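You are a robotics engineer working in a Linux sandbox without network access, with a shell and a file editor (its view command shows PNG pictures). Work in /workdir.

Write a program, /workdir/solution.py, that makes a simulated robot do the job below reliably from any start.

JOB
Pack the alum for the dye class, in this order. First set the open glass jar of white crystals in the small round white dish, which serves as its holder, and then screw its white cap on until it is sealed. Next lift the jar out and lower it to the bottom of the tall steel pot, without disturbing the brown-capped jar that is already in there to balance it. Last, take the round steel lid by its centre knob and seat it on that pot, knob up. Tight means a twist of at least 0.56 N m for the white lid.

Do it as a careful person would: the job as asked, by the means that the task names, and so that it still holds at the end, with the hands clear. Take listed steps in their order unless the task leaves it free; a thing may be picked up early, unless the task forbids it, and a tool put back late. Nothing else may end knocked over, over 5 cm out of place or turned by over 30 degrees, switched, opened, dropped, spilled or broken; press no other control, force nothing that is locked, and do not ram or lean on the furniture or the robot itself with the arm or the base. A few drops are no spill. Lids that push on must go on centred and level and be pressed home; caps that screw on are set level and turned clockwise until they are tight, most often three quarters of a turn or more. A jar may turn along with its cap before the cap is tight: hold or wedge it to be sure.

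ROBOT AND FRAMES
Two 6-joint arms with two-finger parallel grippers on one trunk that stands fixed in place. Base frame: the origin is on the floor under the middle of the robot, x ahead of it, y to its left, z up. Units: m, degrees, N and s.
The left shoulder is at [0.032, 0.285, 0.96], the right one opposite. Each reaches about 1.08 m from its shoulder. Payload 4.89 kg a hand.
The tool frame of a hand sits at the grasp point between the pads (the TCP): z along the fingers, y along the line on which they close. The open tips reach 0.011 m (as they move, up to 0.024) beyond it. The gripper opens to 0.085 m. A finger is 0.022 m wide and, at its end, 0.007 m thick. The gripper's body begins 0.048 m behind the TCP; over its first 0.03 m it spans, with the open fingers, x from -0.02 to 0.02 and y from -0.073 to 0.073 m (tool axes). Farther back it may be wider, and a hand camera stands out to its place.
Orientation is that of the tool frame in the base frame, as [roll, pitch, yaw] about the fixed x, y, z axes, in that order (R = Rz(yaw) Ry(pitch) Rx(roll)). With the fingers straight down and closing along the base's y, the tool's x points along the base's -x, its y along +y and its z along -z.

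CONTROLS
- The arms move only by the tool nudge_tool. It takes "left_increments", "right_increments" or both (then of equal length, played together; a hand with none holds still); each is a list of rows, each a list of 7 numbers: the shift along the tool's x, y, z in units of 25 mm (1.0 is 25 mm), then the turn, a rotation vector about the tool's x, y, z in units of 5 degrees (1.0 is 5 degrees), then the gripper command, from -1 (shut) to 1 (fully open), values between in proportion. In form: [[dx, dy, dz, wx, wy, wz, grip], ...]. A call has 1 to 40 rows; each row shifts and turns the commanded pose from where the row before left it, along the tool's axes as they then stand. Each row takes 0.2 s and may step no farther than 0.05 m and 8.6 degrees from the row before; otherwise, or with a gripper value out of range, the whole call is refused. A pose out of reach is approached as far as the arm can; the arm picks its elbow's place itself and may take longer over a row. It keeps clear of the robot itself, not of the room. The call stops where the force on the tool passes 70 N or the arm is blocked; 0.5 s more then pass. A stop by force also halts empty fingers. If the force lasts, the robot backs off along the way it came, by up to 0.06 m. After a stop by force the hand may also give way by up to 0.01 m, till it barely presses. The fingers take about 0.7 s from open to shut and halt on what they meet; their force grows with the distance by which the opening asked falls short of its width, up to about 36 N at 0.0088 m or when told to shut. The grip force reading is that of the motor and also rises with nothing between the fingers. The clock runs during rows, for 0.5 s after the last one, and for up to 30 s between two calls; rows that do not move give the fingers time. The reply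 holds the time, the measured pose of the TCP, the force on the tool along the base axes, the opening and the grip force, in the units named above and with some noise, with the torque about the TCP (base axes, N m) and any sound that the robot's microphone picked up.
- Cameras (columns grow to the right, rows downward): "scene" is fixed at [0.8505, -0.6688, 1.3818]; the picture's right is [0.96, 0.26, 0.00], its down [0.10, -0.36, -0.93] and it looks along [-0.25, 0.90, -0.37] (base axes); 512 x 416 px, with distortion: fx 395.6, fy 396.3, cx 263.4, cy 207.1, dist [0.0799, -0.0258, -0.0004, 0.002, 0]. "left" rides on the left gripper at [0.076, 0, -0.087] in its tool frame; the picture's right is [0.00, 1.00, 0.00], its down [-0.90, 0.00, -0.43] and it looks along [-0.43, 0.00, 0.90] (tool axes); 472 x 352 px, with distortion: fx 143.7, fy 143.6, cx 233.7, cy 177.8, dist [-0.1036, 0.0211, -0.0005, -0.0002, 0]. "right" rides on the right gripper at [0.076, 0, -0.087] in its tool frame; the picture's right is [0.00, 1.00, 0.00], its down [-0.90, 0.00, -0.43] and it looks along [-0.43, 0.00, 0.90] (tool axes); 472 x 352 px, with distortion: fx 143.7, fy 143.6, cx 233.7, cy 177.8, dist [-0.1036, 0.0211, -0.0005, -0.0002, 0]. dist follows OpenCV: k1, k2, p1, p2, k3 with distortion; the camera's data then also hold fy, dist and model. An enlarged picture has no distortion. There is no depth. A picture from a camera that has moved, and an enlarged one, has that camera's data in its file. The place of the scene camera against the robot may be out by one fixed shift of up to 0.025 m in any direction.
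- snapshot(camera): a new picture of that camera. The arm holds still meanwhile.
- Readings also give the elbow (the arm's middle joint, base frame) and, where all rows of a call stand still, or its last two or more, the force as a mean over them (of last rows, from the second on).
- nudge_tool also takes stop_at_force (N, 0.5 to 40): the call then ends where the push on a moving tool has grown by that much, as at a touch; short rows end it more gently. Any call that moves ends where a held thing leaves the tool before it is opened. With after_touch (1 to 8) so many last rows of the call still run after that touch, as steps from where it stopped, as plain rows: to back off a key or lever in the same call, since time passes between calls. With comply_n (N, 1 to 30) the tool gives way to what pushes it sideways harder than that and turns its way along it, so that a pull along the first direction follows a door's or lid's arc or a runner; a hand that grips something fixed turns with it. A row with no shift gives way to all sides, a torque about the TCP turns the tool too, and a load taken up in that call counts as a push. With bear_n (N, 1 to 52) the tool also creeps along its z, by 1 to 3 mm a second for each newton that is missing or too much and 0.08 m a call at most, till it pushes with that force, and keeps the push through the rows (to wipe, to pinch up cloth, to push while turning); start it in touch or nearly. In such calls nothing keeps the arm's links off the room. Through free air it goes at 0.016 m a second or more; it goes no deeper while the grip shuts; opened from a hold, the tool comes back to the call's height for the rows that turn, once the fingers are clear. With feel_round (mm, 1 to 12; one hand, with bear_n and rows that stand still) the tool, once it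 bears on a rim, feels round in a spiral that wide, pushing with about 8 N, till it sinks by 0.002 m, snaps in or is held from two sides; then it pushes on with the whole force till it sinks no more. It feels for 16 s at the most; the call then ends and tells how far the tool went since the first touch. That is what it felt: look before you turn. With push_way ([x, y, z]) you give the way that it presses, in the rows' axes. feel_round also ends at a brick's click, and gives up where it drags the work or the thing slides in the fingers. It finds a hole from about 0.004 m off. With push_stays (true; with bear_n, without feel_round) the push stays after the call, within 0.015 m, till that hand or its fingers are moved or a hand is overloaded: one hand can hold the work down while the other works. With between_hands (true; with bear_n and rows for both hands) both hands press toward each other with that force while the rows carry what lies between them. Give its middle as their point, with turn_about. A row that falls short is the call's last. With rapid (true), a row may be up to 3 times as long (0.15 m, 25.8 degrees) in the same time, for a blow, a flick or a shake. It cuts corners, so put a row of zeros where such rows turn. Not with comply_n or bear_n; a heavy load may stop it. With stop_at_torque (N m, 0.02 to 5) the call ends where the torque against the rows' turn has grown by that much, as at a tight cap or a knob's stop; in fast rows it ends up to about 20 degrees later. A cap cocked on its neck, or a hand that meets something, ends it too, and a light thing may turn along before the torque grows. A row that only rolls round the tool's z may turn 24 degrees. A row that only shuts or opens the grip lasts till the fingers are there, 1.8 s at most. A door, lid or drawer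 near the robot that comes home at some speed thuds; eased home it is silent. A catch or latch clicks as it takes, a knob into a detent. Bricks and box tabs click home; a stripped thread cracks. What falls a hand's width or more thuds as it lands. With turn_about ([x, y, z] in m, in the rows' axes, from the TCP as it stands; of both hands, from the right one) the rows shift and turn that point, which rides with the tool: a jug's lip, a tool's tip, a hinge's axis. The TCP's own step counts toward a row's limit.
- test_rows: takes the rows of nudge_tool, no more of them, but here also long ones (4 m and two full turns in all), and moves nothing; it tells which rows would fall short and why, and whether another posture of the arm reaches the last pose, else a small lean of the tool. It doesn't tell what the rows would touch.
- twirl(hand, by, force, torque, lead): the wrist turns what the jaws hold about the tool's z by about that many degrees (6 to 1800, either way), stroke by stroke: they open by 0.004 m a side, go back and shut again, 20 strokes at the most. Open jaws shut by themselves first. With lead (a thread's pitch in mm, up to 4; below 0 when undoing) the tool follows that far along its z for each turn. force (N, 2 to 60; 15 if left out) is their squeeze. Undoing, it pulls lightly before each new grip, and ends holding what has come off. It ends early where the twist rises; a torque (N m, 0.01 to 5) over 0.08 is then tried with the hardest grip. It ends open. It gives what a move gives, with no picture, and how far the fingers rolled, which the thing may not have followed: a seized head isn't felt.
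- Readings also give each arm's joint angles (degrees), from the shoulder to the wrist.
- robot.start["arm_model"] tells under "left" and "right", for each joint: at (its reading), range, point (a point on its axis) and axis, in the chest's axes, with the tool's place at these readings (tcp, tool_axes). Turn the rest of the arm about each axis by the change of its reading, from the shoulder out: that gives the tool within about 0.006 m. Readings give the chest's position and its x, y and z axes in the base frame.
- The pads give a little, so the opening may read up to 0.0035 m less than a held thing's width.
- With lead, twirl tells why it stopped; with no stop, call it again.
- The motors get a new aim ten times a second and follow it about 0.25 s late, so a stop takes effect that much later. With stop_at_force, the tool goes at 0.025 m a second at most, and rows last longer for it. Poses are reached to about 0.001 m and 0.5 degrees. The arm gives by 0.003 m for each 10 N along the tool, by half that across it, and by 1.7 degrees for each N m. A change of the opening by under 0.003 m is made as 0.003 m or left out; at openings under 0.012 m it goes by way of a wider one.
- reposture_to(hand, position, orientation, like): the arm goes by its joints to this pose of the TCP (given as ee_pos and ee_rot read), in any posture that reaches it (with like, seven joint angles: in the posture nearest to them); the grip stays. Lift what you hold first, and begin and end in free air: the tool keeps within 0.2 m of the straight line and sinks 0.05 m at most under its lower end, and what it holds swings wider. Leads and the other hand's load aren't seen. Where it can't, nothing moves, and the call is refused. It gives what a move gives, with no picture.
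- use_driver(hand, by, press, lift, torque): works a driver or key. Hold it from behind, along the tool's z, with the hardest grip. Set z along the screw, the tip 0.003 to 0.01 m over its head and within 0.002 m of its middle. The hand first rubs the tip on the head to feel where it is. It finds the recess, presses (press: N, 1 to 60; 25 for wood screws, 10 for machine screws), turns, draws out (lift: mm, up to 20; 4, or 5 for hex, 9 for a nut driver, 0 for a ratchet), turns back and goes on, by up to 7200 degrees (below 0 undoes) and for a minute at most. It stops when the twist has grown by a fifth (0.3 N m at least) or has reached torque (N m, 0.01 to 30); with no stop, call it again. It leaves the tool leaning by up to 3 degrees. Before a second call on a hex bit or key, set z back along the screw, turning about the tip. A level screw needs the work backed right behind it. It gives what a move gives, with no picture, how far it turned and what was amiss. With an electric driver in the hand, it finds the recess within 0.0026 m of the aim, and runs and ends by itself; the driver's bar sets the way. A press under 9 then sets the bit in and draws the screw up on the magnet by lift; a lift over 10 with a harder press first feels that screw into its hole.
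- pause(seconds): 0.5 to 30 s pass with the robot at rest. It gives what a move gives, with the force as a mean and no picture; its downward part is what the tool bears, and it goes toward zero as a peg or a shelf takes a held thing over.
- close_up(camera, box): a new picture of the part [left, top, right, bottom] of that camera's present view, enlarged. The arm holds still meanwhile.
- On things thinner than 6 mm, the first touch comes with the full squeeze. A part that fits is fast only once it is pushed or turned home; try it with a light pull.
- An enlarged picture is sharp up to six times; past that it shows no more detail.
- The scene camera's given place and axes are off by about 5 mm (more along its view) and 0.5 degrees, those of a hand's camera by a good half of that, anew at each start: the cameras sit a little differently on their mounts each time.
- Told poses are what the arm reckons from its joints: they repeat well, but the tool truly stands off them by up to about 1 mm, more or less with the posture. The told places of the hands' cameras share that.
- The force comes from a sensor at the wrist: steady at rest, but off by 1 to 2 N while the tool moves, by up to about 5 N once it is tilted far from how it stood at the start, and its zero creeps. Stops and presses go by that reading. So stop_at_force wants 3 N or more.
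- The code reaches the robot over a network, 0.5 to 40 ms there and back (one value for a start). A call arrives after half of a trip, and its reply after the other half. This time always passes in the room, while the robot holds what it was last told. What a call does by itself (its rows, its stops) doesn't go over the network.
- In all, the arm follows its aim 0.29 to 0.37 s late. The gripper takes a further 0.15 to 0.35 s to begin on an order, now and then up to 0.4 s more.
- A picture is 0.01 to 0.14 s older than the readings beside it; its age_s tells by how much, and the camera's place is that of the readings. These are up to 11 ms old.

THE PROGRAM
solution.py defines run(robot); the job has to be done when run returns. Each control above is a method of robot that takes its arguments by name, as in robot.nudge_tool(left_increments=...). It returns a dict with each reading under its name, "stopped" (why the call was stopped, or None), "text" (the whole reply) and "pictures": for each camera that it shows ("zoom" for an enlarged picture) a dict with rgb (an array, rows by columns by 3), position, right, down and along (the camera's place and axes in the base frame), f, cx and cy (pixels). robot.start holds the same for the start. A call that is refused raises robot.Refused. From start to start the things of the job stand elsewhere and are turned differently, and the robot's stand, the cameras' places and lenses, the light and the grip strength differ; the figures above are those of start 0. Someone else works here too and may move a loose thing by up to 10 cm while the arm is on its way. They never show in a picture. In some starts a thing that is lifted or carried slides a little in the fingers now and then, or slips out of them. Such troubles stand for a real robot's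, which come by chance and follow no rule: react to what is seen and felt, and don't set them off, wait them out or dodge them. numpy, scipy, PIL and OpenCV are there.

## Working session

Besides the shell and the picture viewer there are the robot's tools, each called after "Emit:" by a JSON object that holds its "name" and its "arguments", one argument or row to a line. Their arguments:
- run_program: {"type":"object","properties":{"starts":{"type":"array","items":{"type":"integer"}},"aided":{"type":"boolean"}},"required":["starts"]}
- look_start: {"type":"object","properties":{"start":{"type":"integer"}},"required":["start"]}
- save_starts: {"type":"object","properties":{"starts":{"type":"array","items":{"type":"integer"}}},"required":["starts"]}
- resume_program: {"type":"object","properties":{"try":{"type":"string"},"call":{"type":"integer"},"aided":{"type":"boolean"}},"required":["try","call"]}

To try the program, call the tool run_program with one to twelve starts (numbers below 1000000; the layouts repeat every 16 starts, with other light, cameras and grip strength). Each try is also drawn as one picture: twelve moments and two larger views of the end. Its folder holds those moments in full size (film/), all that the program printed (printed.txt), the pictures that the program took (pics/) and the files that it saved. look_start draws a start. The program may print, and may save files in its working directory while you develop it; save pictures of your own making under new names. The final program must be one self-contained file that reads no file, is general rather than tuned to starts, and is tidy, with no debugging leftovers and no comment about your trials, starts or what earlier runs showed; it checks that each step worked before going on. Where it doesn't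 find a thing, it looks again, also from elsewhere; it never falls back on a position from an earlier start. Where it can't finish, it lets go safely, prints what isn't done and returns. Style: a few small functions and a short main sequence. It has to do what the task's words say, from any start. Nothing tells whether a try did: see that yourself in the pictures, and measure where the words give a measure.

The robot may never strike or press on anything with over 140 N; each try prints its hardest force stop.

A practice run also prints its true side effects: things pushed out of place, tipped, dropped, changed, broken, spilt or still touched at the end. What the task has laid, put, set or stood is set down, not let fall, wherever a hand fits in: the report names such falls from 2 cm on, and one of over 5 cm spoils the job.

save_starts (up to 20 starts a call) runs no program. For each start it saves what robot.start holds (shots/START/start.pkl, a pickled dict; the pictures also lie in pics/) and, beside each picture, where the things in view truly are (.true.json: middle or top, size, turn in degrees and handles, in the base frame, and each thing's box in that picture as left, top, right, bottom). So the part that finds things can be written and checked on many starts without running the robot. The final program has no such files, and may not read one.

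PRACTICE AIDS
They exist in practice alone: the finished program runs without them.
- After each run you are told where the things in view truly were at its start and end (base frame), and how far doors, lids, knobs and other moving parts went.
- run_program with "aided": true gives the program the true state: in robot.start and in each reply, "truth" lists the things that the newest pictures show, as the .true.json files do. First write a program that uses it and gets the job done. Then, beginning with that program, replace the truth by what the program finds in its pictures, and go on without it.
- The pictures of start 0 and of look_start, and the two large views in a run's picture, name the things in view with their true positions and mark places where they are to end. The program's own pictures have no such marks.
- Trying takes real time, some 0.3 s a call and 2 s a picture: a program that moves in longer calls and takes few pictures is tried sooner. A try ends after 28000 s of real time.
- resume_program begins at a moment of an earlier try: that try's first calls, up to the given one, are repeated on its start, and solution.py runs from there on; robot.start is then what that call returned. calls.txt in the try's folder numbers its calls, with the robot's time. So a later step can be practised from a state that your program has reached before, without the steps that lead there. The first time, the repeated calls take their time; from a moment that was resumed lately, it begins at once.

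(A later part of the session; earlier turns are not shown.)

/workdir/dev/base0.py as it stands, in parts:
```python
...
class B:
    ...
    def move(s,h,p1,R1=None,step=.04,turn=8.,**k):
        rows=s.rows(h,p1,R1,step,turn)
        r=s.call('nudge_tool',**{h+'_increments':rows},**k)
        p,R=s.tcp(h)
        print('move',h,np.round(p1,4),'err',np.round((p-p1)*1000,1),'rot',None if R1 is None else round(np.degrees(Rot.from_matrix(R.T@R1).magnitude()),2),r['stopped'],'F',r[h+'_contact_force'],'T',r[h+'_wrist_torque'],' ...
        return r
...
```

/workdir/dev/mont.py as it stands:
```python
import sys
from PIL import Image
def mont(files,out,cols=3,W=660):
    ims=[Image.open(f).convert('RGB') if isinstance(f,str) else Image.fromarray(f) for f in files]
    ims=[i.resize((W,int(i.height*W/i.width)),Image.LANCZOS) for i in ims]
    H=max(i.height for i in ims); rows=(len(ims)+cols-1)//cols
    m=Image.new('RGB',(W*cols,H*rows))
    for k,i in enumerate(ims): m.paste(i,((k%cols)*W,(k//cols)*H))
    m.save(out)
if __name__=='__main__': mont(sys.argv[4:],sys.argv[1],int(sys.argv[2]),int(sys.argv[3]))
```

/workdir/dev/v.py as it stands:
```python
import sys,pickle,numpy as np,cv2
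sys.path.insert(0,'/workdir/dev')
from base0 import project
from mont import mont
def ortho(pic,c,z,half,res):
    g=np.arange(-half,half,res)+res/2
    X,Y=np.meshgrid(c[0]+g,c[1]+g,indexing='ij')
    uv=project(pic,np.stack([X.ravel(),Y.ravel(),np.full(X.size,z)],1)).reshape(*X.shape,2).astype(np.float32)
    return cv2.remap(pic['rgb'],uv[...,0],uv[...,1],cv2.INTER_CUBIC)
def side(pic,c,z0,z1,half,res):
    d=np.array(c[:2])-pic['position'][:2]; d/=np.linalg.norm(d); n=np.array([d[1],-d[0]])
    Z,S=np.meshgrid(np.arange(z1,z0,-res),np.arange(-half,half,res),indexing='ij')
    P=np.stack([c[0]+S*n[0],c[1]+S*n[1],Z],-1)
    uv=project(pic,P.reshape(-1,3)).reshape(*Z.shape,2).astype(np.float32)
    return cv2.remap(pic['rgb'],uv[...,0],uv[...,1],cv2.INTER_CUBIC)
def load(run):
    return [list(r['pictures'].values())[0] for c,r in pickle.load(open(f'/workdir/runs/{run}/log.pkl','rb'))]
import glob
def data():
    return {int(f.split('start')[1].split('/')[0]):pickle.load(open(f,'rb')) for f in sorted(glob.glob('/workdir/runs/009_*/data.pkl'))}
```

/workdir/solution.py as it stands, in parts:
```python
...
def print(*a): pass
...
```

View /workdir/pics/a.png

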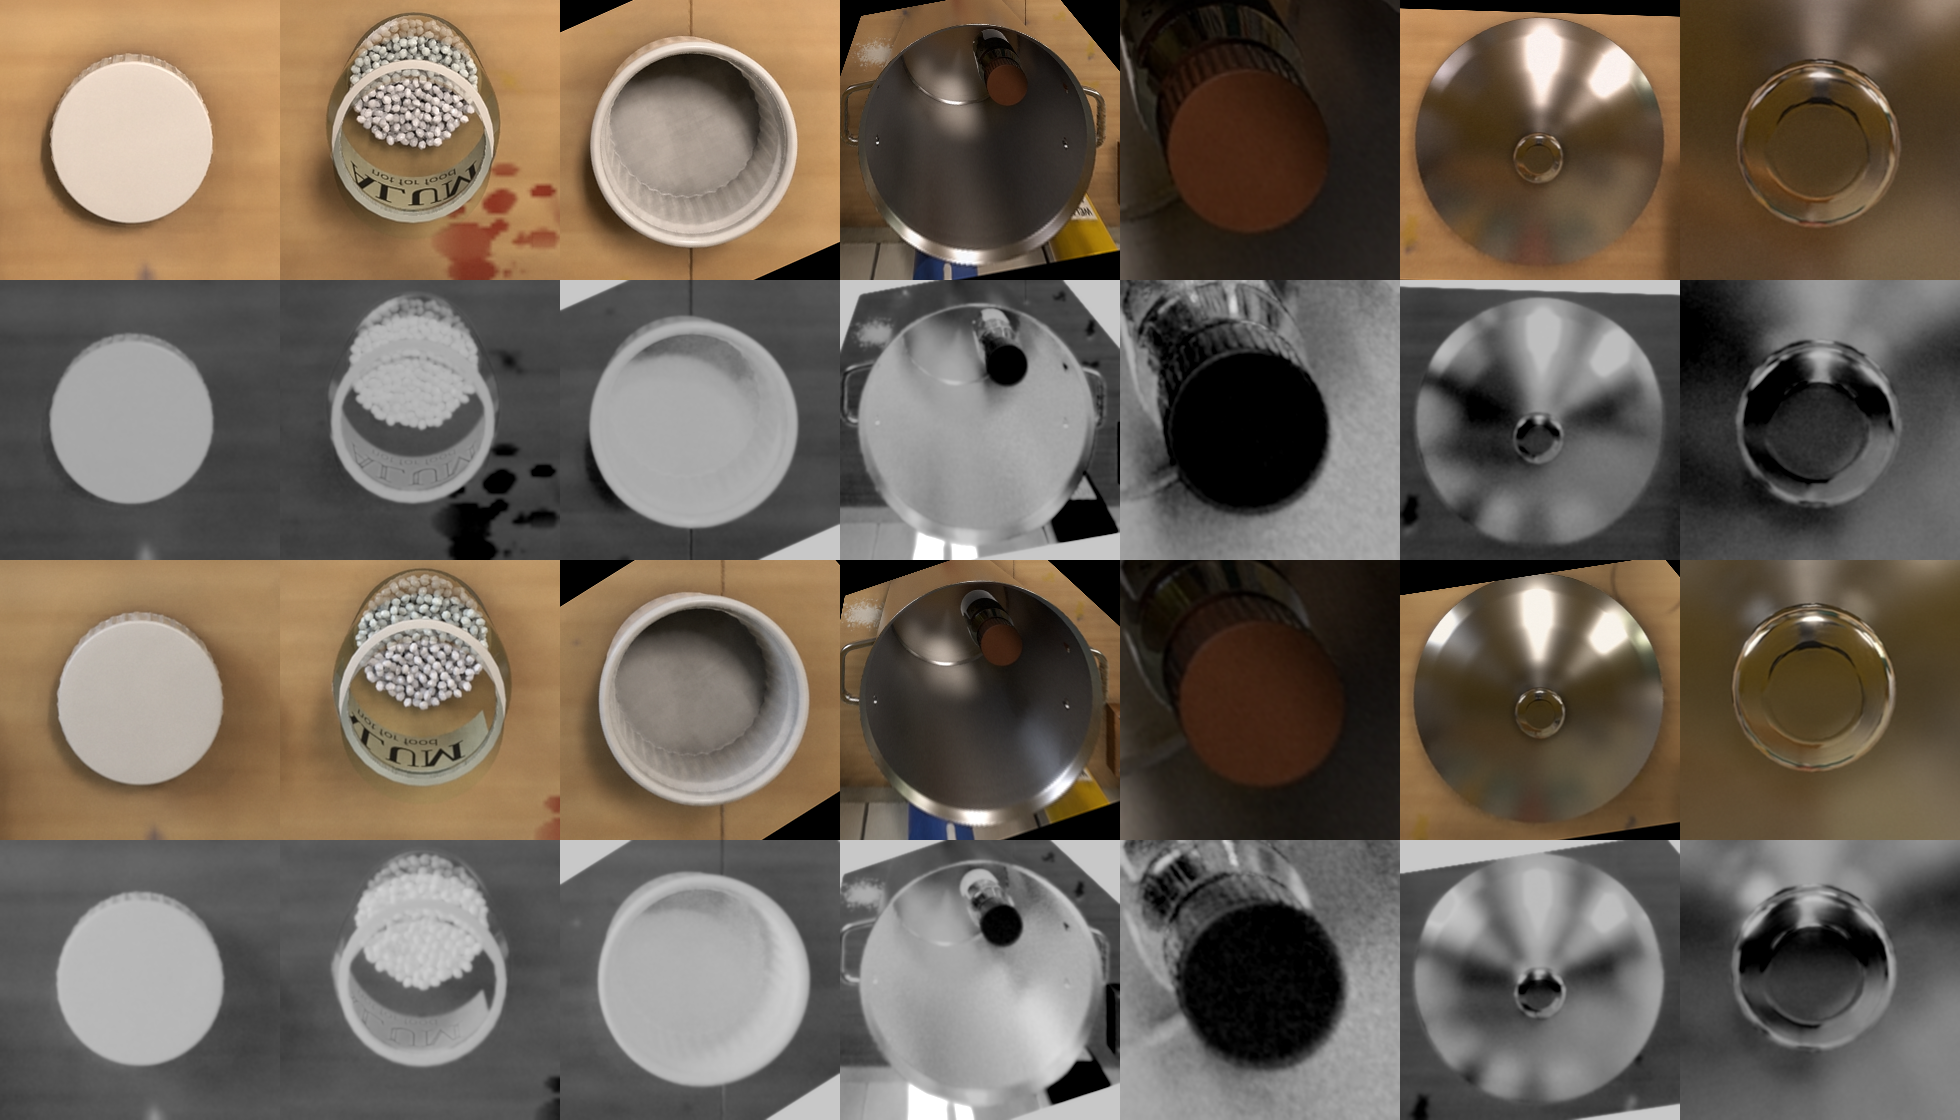

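```bash
cd /workdir/dev; cat > vis.py <<'E'
from collections import namedtuple

import cv2
import numpy as np
from scipy.optimize import least_squares
from scipy.spatial.transform import Rotation

BENCH = 0.86

# A round thing: the (radius, height) rings that make its outline, the main one first, and the
# mix of red, green and blue in which it is lighter than its surroundings (None for bare steel).
Shape = namedtuple("Shape", "name rings mix")
WHITE, BROWN = (-0.5, 0.0, 1.0), (1.0, 0.0, -1.0)
JAR = Shape("jar", [(0.0300, 0.0830), (0.0300, 0.0810)], WHITE)
CAP = Shape("cap", [(0.0295, 0.0148), (0.0300, 0.0130), (0.0300, 0.0005)], WHITE)
DISH = Shape("dish", [(0.0445, 0.0450), (0.0450, 0.0365), (0.0430, 0.0020)], WHITE)
POT = Shape("pot", [(0.1210, 0.1900)], None)
LID = Shape("steel lid", [(0.1225, 0.0080)], None)
KNOB = Shape("knob", [(0.0205, 0.0560)], None)
BROWN_CAP = Shape("brown-capped jar", [(0.0290, 0.1070)], BROWN)


def project(pic, points):
    """Pixels of points given in the base frame."""
    d = np.asarray(points) - pic["position"]
    depth = np.maximum(d @ pic["along"], 1e-3)
    x, y = d @ pic["right"] / depth, d @ pic["down"] / depth
    k1, k2, p1, p2, _ = pic.get("dist", np.zeros(5))
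    r2 = x * x + y * y
    gain = 1 + k1 * r2 + k2 * r2 * r2
    u = x * gain + 2 * p1 * x * y + p2 * (r2 + 2 * x * x)
    v = y * gain + 2 * p2 * x * y + p1 * (r2 + 2 * y * y)
    return np.stack([pic["f"] * u + pic["cx"], pic.get("fy", pic["f"]) * v + pic["cy"]], -1)


def sample(pic, points):
    """Colours at a grid of points, NaN outside the picture."""
    uv = np.clip(project(pic, points), -9, 9999).astype(np.float32)
    rgb = cv2.GaussianBlur(pic["rgb"].astype(np.float32), (0, 0), 0.7)
    return cv2.remap(rgb, uv[..., 0], uv[..., 1], cv2.INTER_LINEAR,
                     borderMode=cv2.BORDER_CONSTANT, borderValue=(np.nan,) * 3)


def slopes(image):
    gx, gy = np.gradient(cv2.GaussianBlur(image, (0, 0), 0.8), axis=(0, 1))
    return np.nan_to_num(gx + 1j * gy)


def spread(image, kernel):
    return cv2.filter2D(np.float32(image), -1, np.float32(kernel), borderType=cv2.BORDER_CONSTANT)


def candidates(pic, shape, near, reach, count=3):
    """The likeliest places (score, foot point) of a shape within reach of near, best first."""
    radius, height = shape.rings[0]
    step = 0.002 if radius > 0.1 else 0.0012
    n, m = int((reach + radius) / step) + 4, int(radius / step) + 4
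    x, y = np.mgrid[-n:n + 1, -n:n + 1] * step
    level = lambda h: np.log(sample(pic, np.dstack([x, y, h + 0 * x]) + near) + 8)
    ring = np.add.outer(np.arange(-m, m + 1), 1j * np.arange(-m, m + 1)) + 1e-9
    weight = np.exp(-0.5 * (abs(ring) - radius / step) ** 2)
    inward = -ring / abs(ring)
    view = level(height)
    if shape.mix:
        g = slopes(view @ np.float32(shape.mix))
        field, kernel = g / (abs(g) + 0.03), inward
    else:
        g = slopes(view)
        field, kernel = (g * g).sum(2) / ((abs(g) ** 2).sum(2) + 0.002), inward ** 2
    kernel = kernel * weight / weight.sum()
    score = spread(field.real, kernel.real) + spread(field.imag, kernel.imag)
    if shape in (JAR, CAP):
        face = level(0.02) if shape is JAR else view
        disc = abs(ring) < 0.022 / step
        grain = spread(np.minimum(abs(slopes(face[..., 2])), 0.05), disc / disc.sum()) / 0.05
        score *= grain if shape is JAR else 1 - grain
    score[np.hypot(x, y) > reach] = -1
    found = []
    for _ in range(count):
        i = np.unravel_index(score.argmax(), score.shape)
        found.append((float(score[i]), near + np.array([x[i], y[i], 0])))
        score[np.hypot(x - x[i], y - y[i]) < 0.6 * radius] = -1
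    return found


def outline_edges(pic, shape, foot, window):
    """Edge points near a shape's outline: their places, outward normals and rings."""
    angle = np.linspace(0, 2 * np.pi, 120, endpoint=False)
    normal = np.stack([np.cos(angle), np.sin(angle), 0 * angle], 1)
    rings, eye = np.array(shape.rings), pic["position"] - foot
    support = (rings[:, 0] - (normal @ eye)[:, None]) / (eye[2] - rings[:, 1])
    ring = rings[support.argmax(1)]
    on_ring = foot + normal * ring[:, :1] + ring[:, 1:] * (0, 0, 1)
    offsets = np.linspace(-window, window, 41)
    strip = sample(pic, on_ring[:, None] + offsets[:, None] * normal[:, None])
    slope = np.gradient(cv2.GaussianBlur(strip, (0, 0), 1.0, sigmaY=0.6), axis=1)
    slope = np.nan_to_num(-slope @ shape.mix if shape.mix else np.linalg.norm(slope, axis=2))
    peak = slope.argmax(1)
    good = np.flatnonzero((peak > 0) & (peak < 40))
    a, b, c = (slope[good, peak[good] + k] for k in (-1, 0, 1))
    shift = offsets[peak[good]] + (a - c) / (2 * (a - 2 * b + c) - 1e-9) * window / 20
    return on_ring[good] + shift[:, None] * normal[good], ring[good]


def misses(eye, rays, rings, foot):
    """How far each ray passes from its ring on a thing that stands at foot."""
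    along = (foot[2] + rings[:, 1] - eye[2]) / rays[:, 2]
    return np.hypot(*(eye + rays * along[:, None] - foot)[:, :2].T) - rings[:, 0]


Fit = namedtuple("Fit", "foot share rays rings")


def fit_outline(pic, shape, foot, free_height=False):
    """Refine a foot point; share tells how much of the outline was seen where it should be."""
    eye, foot = pic["position"], np.array(foot, float)
    scale = 2.0 if shape.rings[0][0] > 0.1 else 1.0
    axes = np.eye(3)[:3 if free_height else 2]
    for window in (0.003, 0.002, 0.0015):
        points, rings = outline_edges(pic, shape, foot, window * scale)
        if len(points) < 12:
            return Fit(foot, 0.0, None, None)
        rays = points - eye
        miss = lambda d: misses(eye, rays, rings, foot + d @ axes / 1000) * 1000
        foot = foot + least_squares(miss, np.zeros(len(axes)), loss="cauchy", f_scale=0.3 * scale).x @ axes / 1000
    close = abs(misses(eye, rays, rings, foot)) < 0.0005 * scale
    return Fit(foot, close.sum() / 120, rays[close], rings[close])
E
cat > e1.py <<'E'
from v import data
from vis import *
np.set_printoptions(precision=1,suppress=True,linewidth=200)
D=data()
N={JAR.name:'alum jar',CAP.name:'white lid',DISH.name:'weighing dish',POT.name:'mordant pot',LID.name:'stock pot lid',KNOB.name:'stock pot lid',BROWN_CAP.name:'brown lid'}
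def true(T,sh): return np.array([*T[N[sh.name]][:2],BENCH])
if __name__=='__main__':
  for sh,idx,near,reach in ((JAR,(0,),(.68,-.1),.35),(JAR,(1,2),(.68,-.1),.35),(CAP,(0,),(.68,-.1),.35),(CAP,(1,2),(.68,-.1),.35),(DISH,(0,),(.68,-.1),.35),(DISH,(1,2),(.68,-.1),.35),(POT,(0,),(.9,0),.3),(POT,(13,),(.9,0),.3),(LID,(13,),(.8,.33),.35),(POT,(11,),(.9,0),.3)):
    tr=[];fa=[]
    for s,(o,T) in D.items():
        C=[c for i in idx for c in candidates(o[i][2],sh,np.array([*near,BENCH]),reach)]
        ok=[np.linalg.norm(c[1]-true(T,sh))<.015 for c in C]
        tr.append(max([c[0] for c,k in zip(C,ok) if k],default=0)); fa.append(max([c[0] for c,k in zip(C,ok) if not k],default=0))
    print(sh.name,idx,'true',(np.array(tr)*100).astype(int),'false',(np.array(fa)*100).astype(int))
  for sh,i in ((JAR,4),(CAP,3),(DISH,5),(DISH,8),(POT,12),(POT,16),(BROWN_CAP,12),(BROWN_CAP,16),(LID,14),(KNOB,15)):
    R=[]
    for s,(o,T) in D.items():
        C=candidates(o[i][2],sh,true(T,sh),.03); f=fit_outline(o[i][2],sh,C[0][1],True); g=fit_outline(o[i][2],sh,C[0][1])
        R.append([C[0][0]*100,C[1][0]*100,f.share*100,g.share*100,*(f.foot-true(T,sh))*1000,*(g.foot-true(T,sh))[:2]*1000])
    R=np.array(R); print(sh.name,i,'min',R.min(0)[:4],'mean',R.mean(0),'sd',R.std(0)[4:])
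E
time python3 e1.py
```

```text
jar (0,) true [26 32 25 38 31 23 21  0 19  0 35 22] false [24 29 29 32 22 25 26 32 24 25 39 27]
jar (1, 2) true [52 52 51 61 56 54 55 55 48 38 57 49] false [25 28 24 26 27 26 29 25 22 23 28 27]
cap (0,) true [69 68 69 67 68 69 68 70 65 61 72 65] false [31 23 25 28 25 33 28 24 35 34 24 28]
cap (1, 2) true [75 74 76 73 75 75 73 76 74 71 76 73] false [24 23 18 26 23 30 22 20 19 22 19 26]
dish (0,) true [70 72 53 68 63 64 72 60 51 71 51 63] false [37 36 34 39 34 30 33 28 30 35 36 36]
dish (1, 2) true [78 77 64 71 69 73 77 62 59 78 59 71] false [37 38 29 35 32 25 32 27 26 31 30 38]
pot (0,) true [45 47 41 44 52 51 45 47 44 44 44 47] false [26 37 31 44 31 44 38 38 36 30 36 29]
pot (13,) true [53 62 37 54 42 56 59 48 37 54 45 52] false [27 28 28 25 30 29 29 29 25 29 28 25]
steel lid (13,) true [72 70 61 66 60 63 72 51 58 61 53 68] false [46 41 15 47 19 17 41 17 21 39 18 17]
pot (11,) true [63 64 64 69 68 62 61 66 59 58 65 65] false [36 32 34 37 32 38 32 35 34 31 33 35]
jar 4 min [55.5  9.2 90.  41.7] mean [58.7 12.9 94.6 64.8  0.7 -0.4 -3.4 -1.3 -0.3] sd [2.4 2.  2.4 1.8 2. ]
cap 3 min [75.   5.2 93.3 39.2] mean [76.9  6.3 97.4 73.8  0.3 -0.9 -2.6 -0.9 -0.9] sd [2.4 1.7 2.4 1.8 1.7]
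dish 5 min [58.9 10.  78.3 30.8] mean [73.1 14.3 91.1 71.9 -0.1 -0.5  0.7 -0.  -0.6] sd [2.  2.3 2.4 1.6 2.3]
dish 8 min [67.1  6.9 88.3 51.7] mean [75.4 11.5 95.1 78.4  0.1 -0.9  1.   0.2 -0.9] sd [2.5 2.2 2.4 2.2 2. ]
pot 12 min [  65.  -100.    83.3   41.7] mean [  70.6 -100.    89.4   66.     1.3   -0.6    0.6    1.9   -0.6] sd [2.9 2.3 1.5 2.9 2.3]
pot 16 min [  52.1 -100.    60.    35. ] mean [  64.3 -100.    81.7   52.5    0.8   -1.5    1.2    2.1   -2.5] sd [3.5 2.2 2.2 2.8 1.6]
brown-capped jar 12 min [65.1 24.3 76.7 73.3] mean [71.1 26.7 84.4 82.3 -0.6 -1.6  0.3 -0.4 -1.4] sd [2.9 2.2 1.5 2.8 2.5]
brown-capped jar 16 min [54.3 23.2 52.5 37.5] mean [70.6 29.3 62.4 55.2  1.5 -1.2 -3.  -0.2 -0.9] sd [4.8 1.9 4.6 3.2 1.6]
steel lid 14 min [  39.  -100.    79.2   35. ] mean [  57.9 -100.    93.8   63.6    1.1   -0.6    1.9    2.    -1. ] sd [3.3 1.4 2.3 2.5 1.5]
knob 15 min [48.1 11.7 51.7 35.8] mean [52.4 17.1 59.7 54.9  3.4 -0.6 -9.2  0.5 -0.3] sd [3.5 1.6 4.4 2.9 1.3]
real	0m23.032s
user	0m20.596s
sys	0m3.131s
```

```bash
cd /workdir/dev; cat > e2.py <<'E'
from e1 import *
def calibrate(views):
    "views: (p,R,eye,rays,rings,foot)"
    def res(x):
        turn=Rotation.from_rotvec(x[3:6]/1000).as_matrix()
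        foot=views[0][5]+[*x[6:8]/1000,0]
        out=[misses(eye+R@x[:3]/1000,rays@(R@turn@R.T).T,rings+[x[8]/1000,0],foot)*1000 for p,R,eye,rays,rings,_ in views]
        return np.r_[np.concatenate(out)/3, x[:3]/3*.3, x[3:6]/5*.3, x[8]/.2*.3]
    r=least_squares(res,np.zeros(9)); return r.x, np.std(r.fun[:-7])*3
def corrected(pic,R,x):
    turn=R@Rotation.from_rotvec(x[3:6]/1000).as_matrix()@R.T; q=dict(pic); q['position']=pic['position']+R@x[:3]/1000
    for k in ('right','down','along'): q[k]=turn@pic[k]
    return q
if __name__=='__main__':
  for use in ((5,6,7,8,9,10),(5,6,8,10),(5,7,10)):
    E={}
    for s,(o,T) in D.items():
        V=[]
        for i in use:
            pic=o[i][2]; f=fit_outline(pic,DISH,candidates(pic,DISH,true(T,DISH),.03)[0][1],True); V.append((*o[i][3],pic['position'],f.rays,f.rings,true(T,DISH)))
        x,sd=calibrate(V)
        if len(use)==6: print(s,x,round(sd,2))
        for sh,i in ((JAR,4),(CAP,3),(DISH,9),(POT,12),(BROWN_CAP,12),(CAP,1)):
            pic=corrected(o[i][2],o[i][3][1],x); c=candidates(pic,sh,true(T,sh),.03)[0][1]; f=fit_outline(pic,sh,c,True); g=fit_outline(pic,sh,c)
            E.setdefault((sh.name,i),[]).append([f.share*100,g.share*100,*(f.foot-true(T,sh))*1000,*(g.foot-true(T,sh))[:2]*1000])
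    print(use)
    for k,R in E.items(): R=np.array(R); print(k,'min',R.min(0)[:2],'mean',R.mean(0),'sd',R.std(0)[2:])
E
time python3 e2.py
```

```text
17 [-0.1  2.  -4.1 -2.4  8.8  0.6  0.6 -0.7  0. ] 0.37
18 [ 4.2 -2.9 -0.4 -2.2 -2.3  1.4 -0.3  1.5  0.1] 0.29
20 [ 0.7 -1.1 -2.   4.   4.3 -0.  -0.4 -0.1  0. ] 0.23
21 [-2.6  1.5  3.4  2.4  5.8  0.  -0.1  0.3  0.1] 0.22
22 [ 0.5  2.   0.2  0.3  0.7  0.3  0.6 -0.7  0.1] 0.24
23 [-2.3  1.4  1.1 -0.6 -4.  -0.8 -0.6 -0.2  0.1] 0.28
25 [-3.  -0.7  1.  -1.1  2.7  0.1 -0.4 -0.7  0.1] 0.28
26 [-2.6  0.5  4.3 -4.6  0.3 -0.6  0.4  0.2  0.1] 0.21
27 [ 0.3 -1.8  1.4 -1.   4.4 -1.5 -0.1 -0.5  0. ] 0.29
28 [-1.1 -1.1 -1.7 -3.8  0.6 -0.4  0.4 -0.5  0. ] 0.28
30 [-3.4 -0.2  3.2 -7.9  0.9 -0.7 -1.   0.8  0.1] 0.23
31 [-0.   1.4 -1.5 -0.8  4.1 -0.1 -0.1 -0.5  0.1] 0.26
(5, 6, 7, 8, 9, 10)
('jar', 4) min [90.  45.8] mean [94.6 52.3  1.1 -0.  -4.  -1.2  0.1] sd [0.5 0.7 0.3 0.7 0.7]
('cap', 3) min [93.3 54.2] mean [97.3 62.5  0.5 -0.4 -3.2 -0.9 -0.4] sd [0.4 0.6 0.3 0.4 0.6]
('dish', 9) min [84.2 74.2] mean [92.4 86.7  0.1 -0.2  0.6  0.1 -0.1] sd [0.5 0.8 0.5 0.6 0.8]
('pot', 12) min [83.3 76.7] mean [90.  88.1  1.6  0.1  0.   1.6  0.1] sd [0.6 0.8 0.4 0.6 0.8]
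('brown-capped jar', 12) min [81.7 82.5] mean [88.  85.8 -0.5 -0.8 -0.2 -0.7 -0.9] sd [0.9 0.8 0.7 0.7 0.8]
('cap', 1) min [62.5 58.3] mean [76.2 62.9  1.2 -1.8 -5.8 -0.6  0.7] sd [1.1 1.1 3.  0.6 1.1]
(5, 6, 8, 10)
('jar', 4) min [90.  46.7] mean [94.5 52.   1.1  0.  -4.1 -1.2  0.1] sd [0.5 0.8 0.3 0.6 0.8]
('cap', 3) min [93.3 54.2] mean [97.4 60.1  0.6 -0.4 -3.4 -0.9 -0.4] sd [0.4 0.6 0.3 0.4 0.6]
('dish', 9) min [89.2 80. ] mean [92.6 89.1  0.1 -0.1  0.5  0.1 -0.1] sd [0.5 0.9 0.5 0.5 0.9]
('pot', 12) min [84.2 80. ] mean [91.  87.3  1.8  0.1 -0.   1.7  0.1] sd [0.7 0.7 0.4 0.7 0.7]
('brown-capped jar', 12) min [80.8 79.2] mean [87.2 85.6 -0.4 -0.9 -0.2 -0.6 -1. ] sd [0.9 0.7 0.7 0.7 0.7]
('cap', 1) min [60.8 55.8] mean [75.8 62.6  1.4 -1.8 -5.7 -0.4  0.6] sd [1.4 1.2 3.4 0.8 0.7]
(5, 7, 10)
('jar', 4) min [90.  50.8] mean [94.5 55.5  1.2 -0.1 -3.9 -1.1 -0. ] sd [0.6 0.9 0.3 0.6 0.9]
('cap', 3) min [93.3 55.8] mean [97.3 67.   0.5 -0.5 -3.  -0.8 -0.5] sd [0.4 0.7 0.4 0.5 0.7]
('dish', 9) min [85.8 65. ] mean [91.5 83.5  0.3 -0.4  0.8  0.2 -0.3] sd [0.7 0.9 0.5 0.7 0.9]
('pot', 12) min [79.2 58.3] mean [88.5 85.6  1.4  0.2 -0.1  1.4  0.2] sd [0.6 0.7 0.5 0.6 0.7]
('brown-capped jar', 12) min [77.5 80. ] mean [86.5 84.  -0.8 -0.6 -0.3 -1.1 -0.8] sd [0.7 0.7 0.9 0.6 0.7]
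('cap', 1) min [62.5 54.2] mean [77.6 62.9  0.8 -1.5 -5.7 -1.   0.9] sd [1.1 1.3 2.7 0.5 1. ]
real	0m13.455s
user	0m10.961s
sys	0m2.674s
```

```bash
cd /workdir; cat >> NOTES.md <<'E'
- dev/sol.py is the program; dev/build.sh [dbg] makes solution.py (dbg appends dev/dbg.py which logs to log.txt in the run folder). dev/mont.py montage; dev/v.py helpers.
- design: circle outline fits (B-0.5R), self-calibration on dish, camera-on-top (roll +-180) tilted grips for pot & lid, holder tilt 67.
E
cd dev; cat > sol.py <<'E'
"""Pack the alum: jar into its dish, cap screwed on, jar into the pot, steel lid on the pot.

Every thing in this job is round, so each is found by fitting its outline in a hand camera.
A thing's place is its foot, the middle of its underside, in the base frame. A hand's
attitude is (heading, tilt from straight down, roll about the fingers), in degrees.
"""
from collections import namedtuple
from itertools import product

import cv2
import numpy as np
from scipy.optimize import least_squares
from scipy.spatial.transform import Rotation

UP = np.array([0.0, 0.0, 1.0])
BENCH = 0.86            # height of the bench top
DISH_FLOOR = 0.008      # inner floors above the feet of the dish and the pot
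POT_FLOOR = 0.004
CAP_LOOSE = 0.0895      # foot of the cap above the foot of the jar, before and after screwing
CAP_TIGHT = 0.0872
LID_SEATED = 0.183      # foot of the seated lid above the foot of the pot
TWIST = 0.80            # N m to which the cap is turned, and the least that seals it
TWIST_NEEDED = 0.56
FULL_OPENING = 0.085

# rings: the (radius, height) circles that make the outline, the main one first.
# mix: the blend of red, green and blue in which the thing stands out (None for bare steel).
Shape = namedtuple("Shape", "name rings mix radius height")
WHITE, BROWN = (-0.5, 0.0, 1.0), (1.0, 0.0, -1.0)
JAR = Shape("jar", ((0.02955, 0.0817), (0.02955, 0.0797)), WHITE, 0.035, 0.098)
CAP = Shape("cap", ((0.0291, 0.0148), (0.0296, 0.0130), (0.0296, 0.0005)), WHITE, 0.030, 0.015)
DISH = Shape("dish", ((0.0445, 0.0450), (0.0450, 0.0365), (0.0430, 0.0020)), WHITE, 0.045, 0.046)
POT = Shape("pot", ((0.1210, 0.1900),), None, 0.122, 0.191)
LID = Shape("steel lid", ((0.1225, 0.0080),), None, 0.123, 0.035)
BROWN_JAR = Shape("brown-capped jar", ((0.0290, 0.1070),), BROWN, 0.033, 0.108)

# width: of the part gripped. low: lowest corner of the pads above the thing's foot.
# past: how far the fingertips reach past its axis. opening: of the fingers on the way in.
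Grip = namedtuple("Grip", "width low past opening")
JAR_BODY = Grip(0.070, 0.046, 0.010, 0.085)
JAR_WAIST = Grip(0.070, 0.0425, 0.008, 0.085)
CAP_RIM = Grip(0.060, 0.003, 0.007, 0.074)
CAP_ON_JAR = Grip(0.060, -0.009, 0.013, 0.072)
KNOB = Grip(0.041, 0.038, 0.012, 0.070)

Fit = namedtuple("Fit", "foot share pic rays rings")


class Setback(Exception):
    """A step did not work out and may be tried again."""


def apart(a, b):
    """Level distance."""
    return np.linalg.norm((np.asarray(a) - b)[..., :2], axis=-1)


def circle(count):
    angle = np.linspace(0, 2 * np.pi, count, endpoint=False)
    return np.stack([np.cos(angle), np.sin(angle), 0 * angle], 1)


# ---------------------------------------------------------------- pictures

def camera_axes(pic):
    return np.stack([pic["right"], pic["down"], pic["along"]], 1)


def with_pose(pic, position, axes):
    return dict(pic, position=position, right=axes[:, 0], down=axes[:, 1], along=axes[:, 2])


def project(pic, points):
    """Pixels of points in the base frame."""
    d = (points - pic["position"]) @ camera_axes(pic)
    depth = np.maximum(d[..., 2], 1e-3)
    x, y = d[..., 0] / depth, d[..., 1] / depth
    k1, k2 = pic.get("dist", (0, 0))[:2]
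    gain = 1 + k1 * (x * x + y * y) + k2 * (x * x + y * y) ** 2
    return np.stack([pic["f"] * gain * x + pic["cx"], pic.get("fy", pic["f"]) * gain * y + pic["cy"]], -1)


def sample(pic, points):
    """Colours at a grid of points, NaN outside the picture."""
    uv = np.clip(project(pic, points), -9, 9999).astype(np.float32)
    rgb = cv2.GaussianBlur(pic["rgb"].astype(np.float32), (0, 0), 0.7)
    return cv2.remap(rgb, uv[..., 0], uv[..., 1], cv2.INTER_LINEAR,
                     borderMode=cv2.BORDER_CONSTANT, borderValue=(np.nan,) * 3)


def slopes(image):
    gx, gy = np.gradient(cv2.GaussianBlur(image, (0, 0), 0.8), axis=(0, 1))
    return np.nan_to_num(gx + 1j * gy)


def correlate(image, kernel):
    return cv2.filter2D(np.float32(image), -1, np.float32(kernel), borderType=cv2.BORDER_CONSTANT)


def candidates(pic, shape, near, reach):
    """The likeliest places of a shape within reach of near, as (score, foot), best first."""
    radius, height = shape.rings[0]
    step = 0.002 if radius > 0.1 else 0.0012
    n, m = int((reach + radius) / step) + 4, int(radius / step) + 4
    x, y = np.mgrid[-n:n + 1, -n:n + 1] * step

    def from_above(level):
        return np.log(sample(pic, np.dstack([x, y, level + 0 * x]) + near) + 8)

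    spoke = np.add.outer(np.arange(-m, m + 1), 1j * np.arange(-m, m + 1)) + 1e-9
    ring, inward = np.exp(-0.5 * (abs(spoke) - radius / step) ** 2), -spoke / abs(spoke)
    view = from_above(height)
    if shape.mix:
        g = slopes(view @ np.float32(shape.mix))
        field, kernel = g / (abs(g) + 0.03), inward * ring / ring.sum()
    else:
        g = slopes(view)
        field, kernel = (g * g).sum(2) / ((abs(g) ** 2).sum(2) + 0.002), inward ** 2 * ring / ring.sum()
    score = correlate(field.real, kernel.real) + correlate(field.imag, kernel.imag)
    if shape in (JAR, CAP):     # alike in size, but the crystals are grainy and the cap is smooth
        face, disc = from_above(0.02) if shape is JAR else view, abs(spoke) < 0.022 / step
        grain = correlate(np.minimum(abs(slopes(face[..., 2])) / 0.05, 1), disc / disc.sum())
        score *= grain if shape is JAR else 1 - grain
    score[np.hypot(x, y) > reach] = -1
    found = []
    for _ in range(3):
        i = np.unravel_index(score.argmax(), score.shape)
        found.append((score[i], near + (x[i], y[i], 0)))
        score[np.hypot(x - x[i], y - y[i]) < 0.6 * radius] = -1
    return found


def outline_edges(pic, shape, foot, window):
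    """Rays through the edges that lie near a shape's outline, and the ring of each."""
    normal, rings, eye = circle(120), np.array(shape.rings), pic["position"] - foot
    ring = rings[((rings[:, 0] - (normal @ eye)[:, None]) / (eye[2] - rings[:, 1])).argmax(1)]
    outline = foot + normal * ring[:, :1] + UP * ring[:, 1:]
    offsets = np.linspace(-window, window, 41)
    strip = sample(pic, outline[:, None] + offsets[:, None] * normal[:, None])
    slope = np.gradient(cv2.GaussianBlur(strip, (0, 0), 1.0, sigmaY=0.6), axis=1)
    slope = np.nan_to_num(-slope @ shape.mix if shape.mix else np.linalg.norm(slope, axis=2))
    peak = slope.argmax(1)
    good = np.flatnonzero((peak > 0) & (peak < 40))
    a, b, c = (slope[good, peak[good] + k] for k in (-1, 0, 1))
    shift = offsets[peak[good]] + (a - c) / (2 * (a - 2 * b + c) - 1e-9) * window / 20
    return outline[good] + shift[:, None] * normal[good] - pic["position"], ring[good]


def misses(eye, rays, rings, foot):
    """By how many millimetres each ray misses its ring on a thing that stands at foot."""
    along = (foot[2] + rings[:, 1] - eye[2]) / rays[:, 2]
    return 1000 * (apart(eye + rays * along[:, None], foot) - rings[:, 0])


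def fit_outline(pic, shape, foot, free_height):
    """Refine a foot; the fit's share tells how much of the outline is seen where it belongs."""
    eye, slack = pic["position"], 2 if shape.radius > 0.1 else 1
    ways = np.eye(3)[:3 if free_height else 2] / 1000
    for window in (0.003, 0.002, 0.0015):
        rays, rings = outline_edges(pic, shape, foot, window * slack)
        if len(rays) < 12:
            return Fit(foot, 0.0, pic, rays, rings)
        foot = foot + least_squares(lambda d: misses(eye, rays, rings, foot + d @ ways),
                                    np.zeros(len(ways)), loss="cauchy", f_scale=0.3 * slack).x @ ways
    close = abs(misses(eye, rays, rings, foot)) < 0.5 * slack
    return Fit(foot, close.sum() / 120, pic, rays[close], rings[close])


def remounted(pic, error):
    """A picture with its camera shifted (mm) and turned (mrad) in the camera's own axes."""
    axes = camera_axes(pic)
    return with_pose(pic, pic["position"] + axes @ error[:3] / 1000,
                     axes @ Rotation.from_rotvec(error[3:6] / 1000).as_matrix())


def mount_error(fits):
    """The camera error that makes views of one thing on the bench agree, and the misfit left."""
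    def residuals(x):
        foot, out = np.array([*(fits[0].foot[:2] + x[6:] / 1000), BENCH]), []
        for fit in fits:
            true = remounted(fit.pic, x)
            rays = fit.rays @ camera_axes(fit.pic) @ camera_axes(true).T
            out.append(misses(true["position"], rays, fit.rings, foot))
        return np.concatenate(out + [0.3 * x[:3], 0.2 * x[3:6]])

    best = least_squares(residuals, np.zeros(8))
    return best.x[:6], best.fun[:-6].std()


# ---------------------------------------------------------------- hands

def orientation(attitude):
    heading, tilt, roll = attitude
    return Rotation.from_euler("ZYZ", [heading, 180 - tilt, roll], degrees=True).as_matrix()


def grip_point(foot, grip, attitude):
    """Where the TCP goes to grip a thing that stands at foot."""
    tilt = np.radians(attitude[1])
    tips = np.sqrt(0.057 ** 2 - (grip.width / 2 - 0.005) ** 2) - 0.0325
    contact = foot + UP * (grip.low + grip.past * np.cos(tilt) + 0.011 * np.sin(tilt))
    return contact - (tips - grip.past) * orientation(attitude)[:, 2]


def hand_points(opening):
    """Points on the fingers, their links, the body and the camera, in the tool frame."""
    w = opening / 2
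    boxes = [(-0.011, 0.011, w, w + 0.014, -0.020, 0.017), (-0.014, 0.014, w, w + 0.033, -0.050, -0.020),
             (-0.014, 0.014, 0.030, 0.073, -0.090, -0.050), (-0.020, 0.020, 0.0, 0.042, -0.100, -0.048),
             (-0.055, 0.0, 0.0, 0.017, -0.118, -0.082), (0.063, 0.098, 0.0, 0.013, -0.114, -0.082)]
    points = [(x, side * y, z) for b in boxes
              for x, side, y, z in product(b[:2], (1, -1), b[2:4], np.linspace(b[4], b[5], 3))]
    return np.vstack([points] + [0.039 * circle(12) - UP * s for s in (0.10, 0.125, 0.15, 0.18)])


class Hand:
    """One arm with its gripper and camera."""

    def __init__(self, robot, name):
        self.robot, self.name, self.reply = robot, name, robot.start
        self.side = 1 if name == "left" else -1
        self.shoulder = np.array([0.06, 0.42 * self.side, 0.96])
        self.attitude, self.opening, self.load = np.zeros(3), FULL_OPENING, None
        self.lens, self.camera_error = robot.start["pictures"][name], None
        self.mount = ((self.lens["position"] - self.position) @ self.axes, self.axes.T @ camera_axes(self.lens))

    def read(self, key):
        return np.array(self.reply[f"{self.name}_{key}"])

    @property
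    def position(self):
        return self.read("ee_pos")

    @property
    def axes(self):
        return Rotation.from_euler("xyz", self.read("ee_rot"), degrees=True).as_matrix()

    def bearing(self, point):
        """The heading of the arm's plane when the wrist is at point."""
        d = point - self.shoulder
        return np.degrees(np.arctan2(d[..., 1], d[..., 0]) + self.side * np.arcsin(0.134 / apart(d, 0)))

    def reaches(self, position, attitude):
        """Whether a pose is within the arm's stretch and the wrist's travel."""
        axes = orientation((*attitude[:2], 0))
        wrist = position - 0.242 * axes[:, 2]
        angle = np.radians(self.bearing(wrist))
        across = np.stack([-np.sin(angle), np.cos(angle), 0 * angle], -1)
        link = np.cross(axes[:, 2], across)
        lean = np.linalg.norm(link, axis=-1)
        span = wrist - self.shoulder - 0.1 * link / lean[..., None]
        stretch = np.linalg.norm(np.cross(span, across), axis=-1)
        twist = np.degrees(np.arctan2(link @ axes[:, 1], -link @ axes[:, 0])) + attitude[2]
        return (stretch < 0.809) & (abs(twist) < 168) & (lean > 0.5)

    def send(self, rows, **options):
        """Run rows of shifts and turns; tell whether they were stopped."""
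        command = 2 * self.opening / FULL_OPENING - 1
        rows = [[*map(float, row), command] for row in rows]
        self.reply = self.robot.nudge_tool(**{f"{self.name}_increments": rows}, **options)
        return bool(self.reply["stopped"])

    def fingers(self, opening):
        self.opening = opening
        self.send([np.zeros(6)])

    def glide(self, position, attitude=None, step=0.04, **options):
        """Go along a straight line, starting and ending gently; tell whether it was stopped."""
        start, first = self.position, self.attitude
        change = (first if attitude is None else np.array(attitude, float)) - first
        count = int(1.5 * max(np.linalg.norm(position - start) / step, abs(change).sum() / 7)) + 2
        if count > 40:
            return (self.glide((start + position) / 2, first + change / 2, step, **options)
                    or self.glide(position, first + change, step, **options))
        t = np.linspace(0, 1, count + 1)
        share = t * t * (3 - 2 * t)
        axes = [self.axes] + [orientation(first + s * change) for s in share[1:]]
        rows = [np.r_[(position - start) * ds @ a / 0.025, Rotation.from_matrix(a.T @ b).as_rotvec(degrees=True) / 5]
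                for ds, a, b in zip(np.diff(share), axes, axes[1:])]
        stopped = self.send(rows, **options)
        got = max(share, key=lambda s: np.sum(orientation(first + s * change) * self.axes)) if stopped else 1
        self.attitude = first + got * change
        return stopped

    def move(self, position, attitude=None, step=0.04, within=0.003, **options):
        """Go to a pose through free air."""
        for _ in range(3):
            if self.glide(position, attitude, step, **options):
                raise Setback(f"the {self.name} hand was stopped: {self.reply['stopped']}")
            off = np.linalg.norm(self.position - position)
            if off < within:
                return
        if off > max(within, 0.004):
            raise Setback(f"the {self.name} hand fell short by {off:.3f} m")

    def look(self, shape, near, reach):
        """An enlarged picture of all places within reach of near where a shape may stand."""
        radius, height = shape.rings[0]
        view = with_pose(self.lens, self.position + self.axes @ self.mount[0], self.axes @ self.mount[1])
        corners = project(view, near + UP * height + (radius + reach) * circle(24))
        size = np.array(self.lens["rgb"].shape[1::-1]) - 1
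        low = np.clip(corners.min(0), 0, size - 30)
        high = np.clip(corners.max(0), low + 30, size)
        pic = self.robot.close_up(camera=self.name, box=[int(v) for v in (*low, *high)])["pictures"]["zoom"]
        return pic if self.camera_error is None else remounted(pic, self.camera_error)

    def measure(self, shape, near, share=0.55, free_height=True):
        """The fit of a shape that stands close to near, or None."""
        pic = self.look(shape, near, 0.02)
        score, foot = candidates(pic, shape, near, 0.016)[0]
        fit = fit_outline(pic, shape, foot, free_height)
        if score > 0.35 * share and fit.share >= share and abs(fit.foot[2] - near[2]) < 0.025:
            return fit
        return None

    def spot(self, shape, near, reach):
        """The fit of a shape that stands within reach of near, or None."""
        for score, foot in candidates(self.look(shape, near, reach), shape, near, reach):
            fit = self.measure(shape, foot) if score > 0.25 else None
            if fit:
                return fit
        return None


# ---------------------------------------------------------------- the bench

class Bench:
    """Both hands, and the places where things were last seen."""

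    def __init__(self, robot):
        self.left, self.right = Hand(robot, "left"), Hand(robot, "right")
        self.places, self.busy = {}, None
        self.tried = []

    def other(self, hand):
        return self.left if hand is self.right else self.right

    def clearance(self, points, ignore=()):
        """The least gap between points and the things on the bench."""
        gap = points[..., 2] - BENCH + 0.05
        for shape, foot in self.places.items():
            if shape not in ignore:
                beside, above = apart(points, foot) - shape.radius, points[..., 2] - foot[2] - shape.height
                if shape is POT:
                    beside = abs(beside + 0.0025) - 0.0025
                outside = np.hypot(np.maximum(beside, 0), np.maximum(above, 0))
                gap = np.minimum(gap, outside + np.minimum(np.maximum(beside, above), 0))
        return gap.min(-1)

    def travel(self, hand, position, attitude, level=1.02, step=0.04):
        """Go up, across and down to a pose, passing over the pot if it is in the way."""
        start, points = hand.position, np.vstack([hand_points(FULL_OPENING), 0.036 * circle(12)])
        for height in (level, 1.12):
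            ends = [np.array([*p[:2], max(p[2], height)]) for p in (start, position)]
            path = zip(np.linspace(*ends, 15), np.linspace(hand.attitude, attitude, 15))
            if min(self.clearance(p + points @ orientation(a).T, (JAR, CAP, DISH, LID)) for p, a in path) > 0.015:
                break
        for end, pose in zip(ends, (hand.attitude, attitude)):
            for _ in range(15):
                if end[2] > min(start[2], position[2]) + 0.001 and not hand.reaches(end, pose):
                    end[:2] += 0.01 * (hand.shoulder - end)[:2] / apart(hand.shoulder, end)
        if ends[0][2] > start[2] + 0.004:
            hand.move(ends[0], step=step, within=0.02)
        if ends[1][2] > position[2] + 0.004:
            hand.move(ends[1], attitude, step, within=0.02)
        hand.move(position, attitude, step)

    def park(self, hand):
        self.travel(hand, np.array([0.45, 0.42 * hand.side, 1.18]), (0, 0, 0), level=1.12)

    def use(self, hand):
        """Give the room over the bench to this hand."""
        if self.busy is not hand:
            self.park(self.other(hand))
            self.busy = hand

    def aim(self, hand, point, distance, roll=0):
        """Point a hand at a place from a distance; tell whether it can."""
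        for tilt, swing in product(range(0, 56, 5), (0, -20, 20)):
            attitude = (hand.bearing(point) + swing, tilt, roll)
            position = point - distance * orientation(attitude)[:, 2]
            points = position + hand_points(FULL_OPENING) @ orientation(attitude).T
            if hand.reaches(position, attitude) and self.clearance(points) > 0.02:
                self.use(hand)
                self.travel(hand, position, attitude)
                return True
        return False

    def views(self, hand, shape, near):
        """Whence to look for a shape: about its last place first, then all along the bench."""
        if near is not None:
            distance = {POT: 0.22, BROWN_JAR: 0.30, LID: 0.27}.get(shape, 0.17)
            for roll in (0, -120, 120):
                yield hand, near, distance, roll, 0.13
        x, distance = (0.88, 0.26) if shape is POT else (0.78, 0.34) if shape is LID else (0.68, 0.30)
        for y in (0.35, 0.15, 0.55, -0.05) if shape is LID else (-0.05, -0.27, 0.17, -0.45):
            yield self.left if y > 0.1 else self.right, np.array([x, y, BENCH]), distance, 0, 0.22

    def find(self, hand, shape, near=None):
        """Look for a thing until it is seen; return its foot."""
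        near = self.places.get(shape) if near is None else near
        for viewer, place, distance, roll, reach in self.views(hand, shape, near):
            if self.aim(viewer, place + UP * shape.rings[0][1], distance, roll):
                fit = (place is near and viewer.measure(shape, place)) or viewer.spot(shape, place, reach)
                if fit:
                    self.places[shape] = fit.foot
                    return fit.foot
        raise Setback(f"the {shape.name} is not to be seen")

    def know(self, hand, *shapes):
        for shape in shapes:
            if shape not in self.places:
                self.find(hand, shape)

    def best_heading(self, hand, foot, grip, tilt, roll, rise, ignore):
        """The attitude with most room for a grip that also reaches rise above it: (merit, attitude)."""
        best = (-np.inf, None)
        for swing in range(-90, 91, 10):
            attitude = (hand.bearing(foot) + swing, tilt, roll)
            tcp = grip_point(foot, grip, attitude)
            if hand.reaches(np.array([tcp, tcp + UP * rise]), attitude).all():
                room = self.clearance(tcp + hand_points(grip.opening) @ orientation(attitude).T, ignore)
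                blocked = sum(apart(foot, p) < 0.02 and abs(attitude[0] - h) < 45 for p, h in self.tried)
                best = max(best, (min(room, 0.035) - 1e-4 * abs(swing) - 0.02 * blocked, attitude),
                           key=lambda option: option[0])
        return best

    def plan_carry(self, shape, grip, goal, level, hands, tilts, rolls, ignore):
        """A hand and its attitudes for taking a thing, lifting its foot to level and setting it on goal."""
        options = []
        for hand, tilt, roll in product(hands, tilts, rolls):
            ends = [self.best_heading(hand, foot, grip, tilt, roll, max(level - foot[2], 0.02), ignore)
                    for foot in (self.places[shape], goal)]
            merit = min(ends[0][0], ends[1][0]) - 0.002 * (tilt - tilts[0]) - 0.015 * hands.index(hand)
            options.append((merit, hand, ends[0][1], ends[1][1]))
        merit, *plan = max(options, key=lambda option: option[0])
        if merit == -np.inf:
            raise Setback(f"the {shape.name} is out of reach")
        return plan

    def take(self, hand, shape, grip, attitude, back):
        """Close the fingers on a thing, watching on the way in that it is still there."""
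        self.use(hand)
        hand.fingers(grip.opening)
        foot, way = self.places[shape], orientation(attitude)[:, 2]
        self.travel(hand, grip_point(foot, grip, attitude) - back * way, attitude)
        fit = hand.measure(shape, foot, share=0.45)
        if not fit:
            raise Setback(f"the {shape.name} is no longer where it was")
        foot = self.places[shape] = fit.foot
        tcp = grip_point(foot, grip, attitude)
        hand.move(tcp - back * way, within=0.001)
        if hand.glide(tcp, step=0.006, stop_at_force=5):
            self.tried.append((foot, attitude[0]))
            raise Setback(f"a finger met something beside the {shape.name}")
        fit = hand.measure(shape, foot, share=0.3, free_height=False)
        if not fit or apart(fit.foot, foot) > 0.005:
            raise Setback(f"the {shape.name} is not between the fingers")
        hand.fingers(0)
        hand.load = Load(shape, grip, foot, attitude, (foot - hand.position) @ hand.axes)
        check_load(hand)


# origin, attitude: where and how the thing was taken. offset: its foot in the tool frame.
Load = namedtuple("Load", "shape grip origin attitude offset")


def holds(hand):
    return hand.load is not None and abs(hand.read("gripper_width") - hand.load.grip.width) < 0.007


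def load_foot(hand):
    return hand.position + hand.axes @ hand.load.offset


def check_load(hand):
    """Make sure that the hand still holds its load, and see where that now sits in the fingers."""
    fit = holds(hand) and hand.measure(hand.load.shape, load_foot(hand), share=0.35)
    if not fit:
        raise Setback(f"the {hand.load.shape.name} has slipped")
    hand.load = hand.load._replace(offset=(fit.foot - hand.position) @ hand.axes)


def carry(hand, foot, attitude=None, step=0.02, **options):
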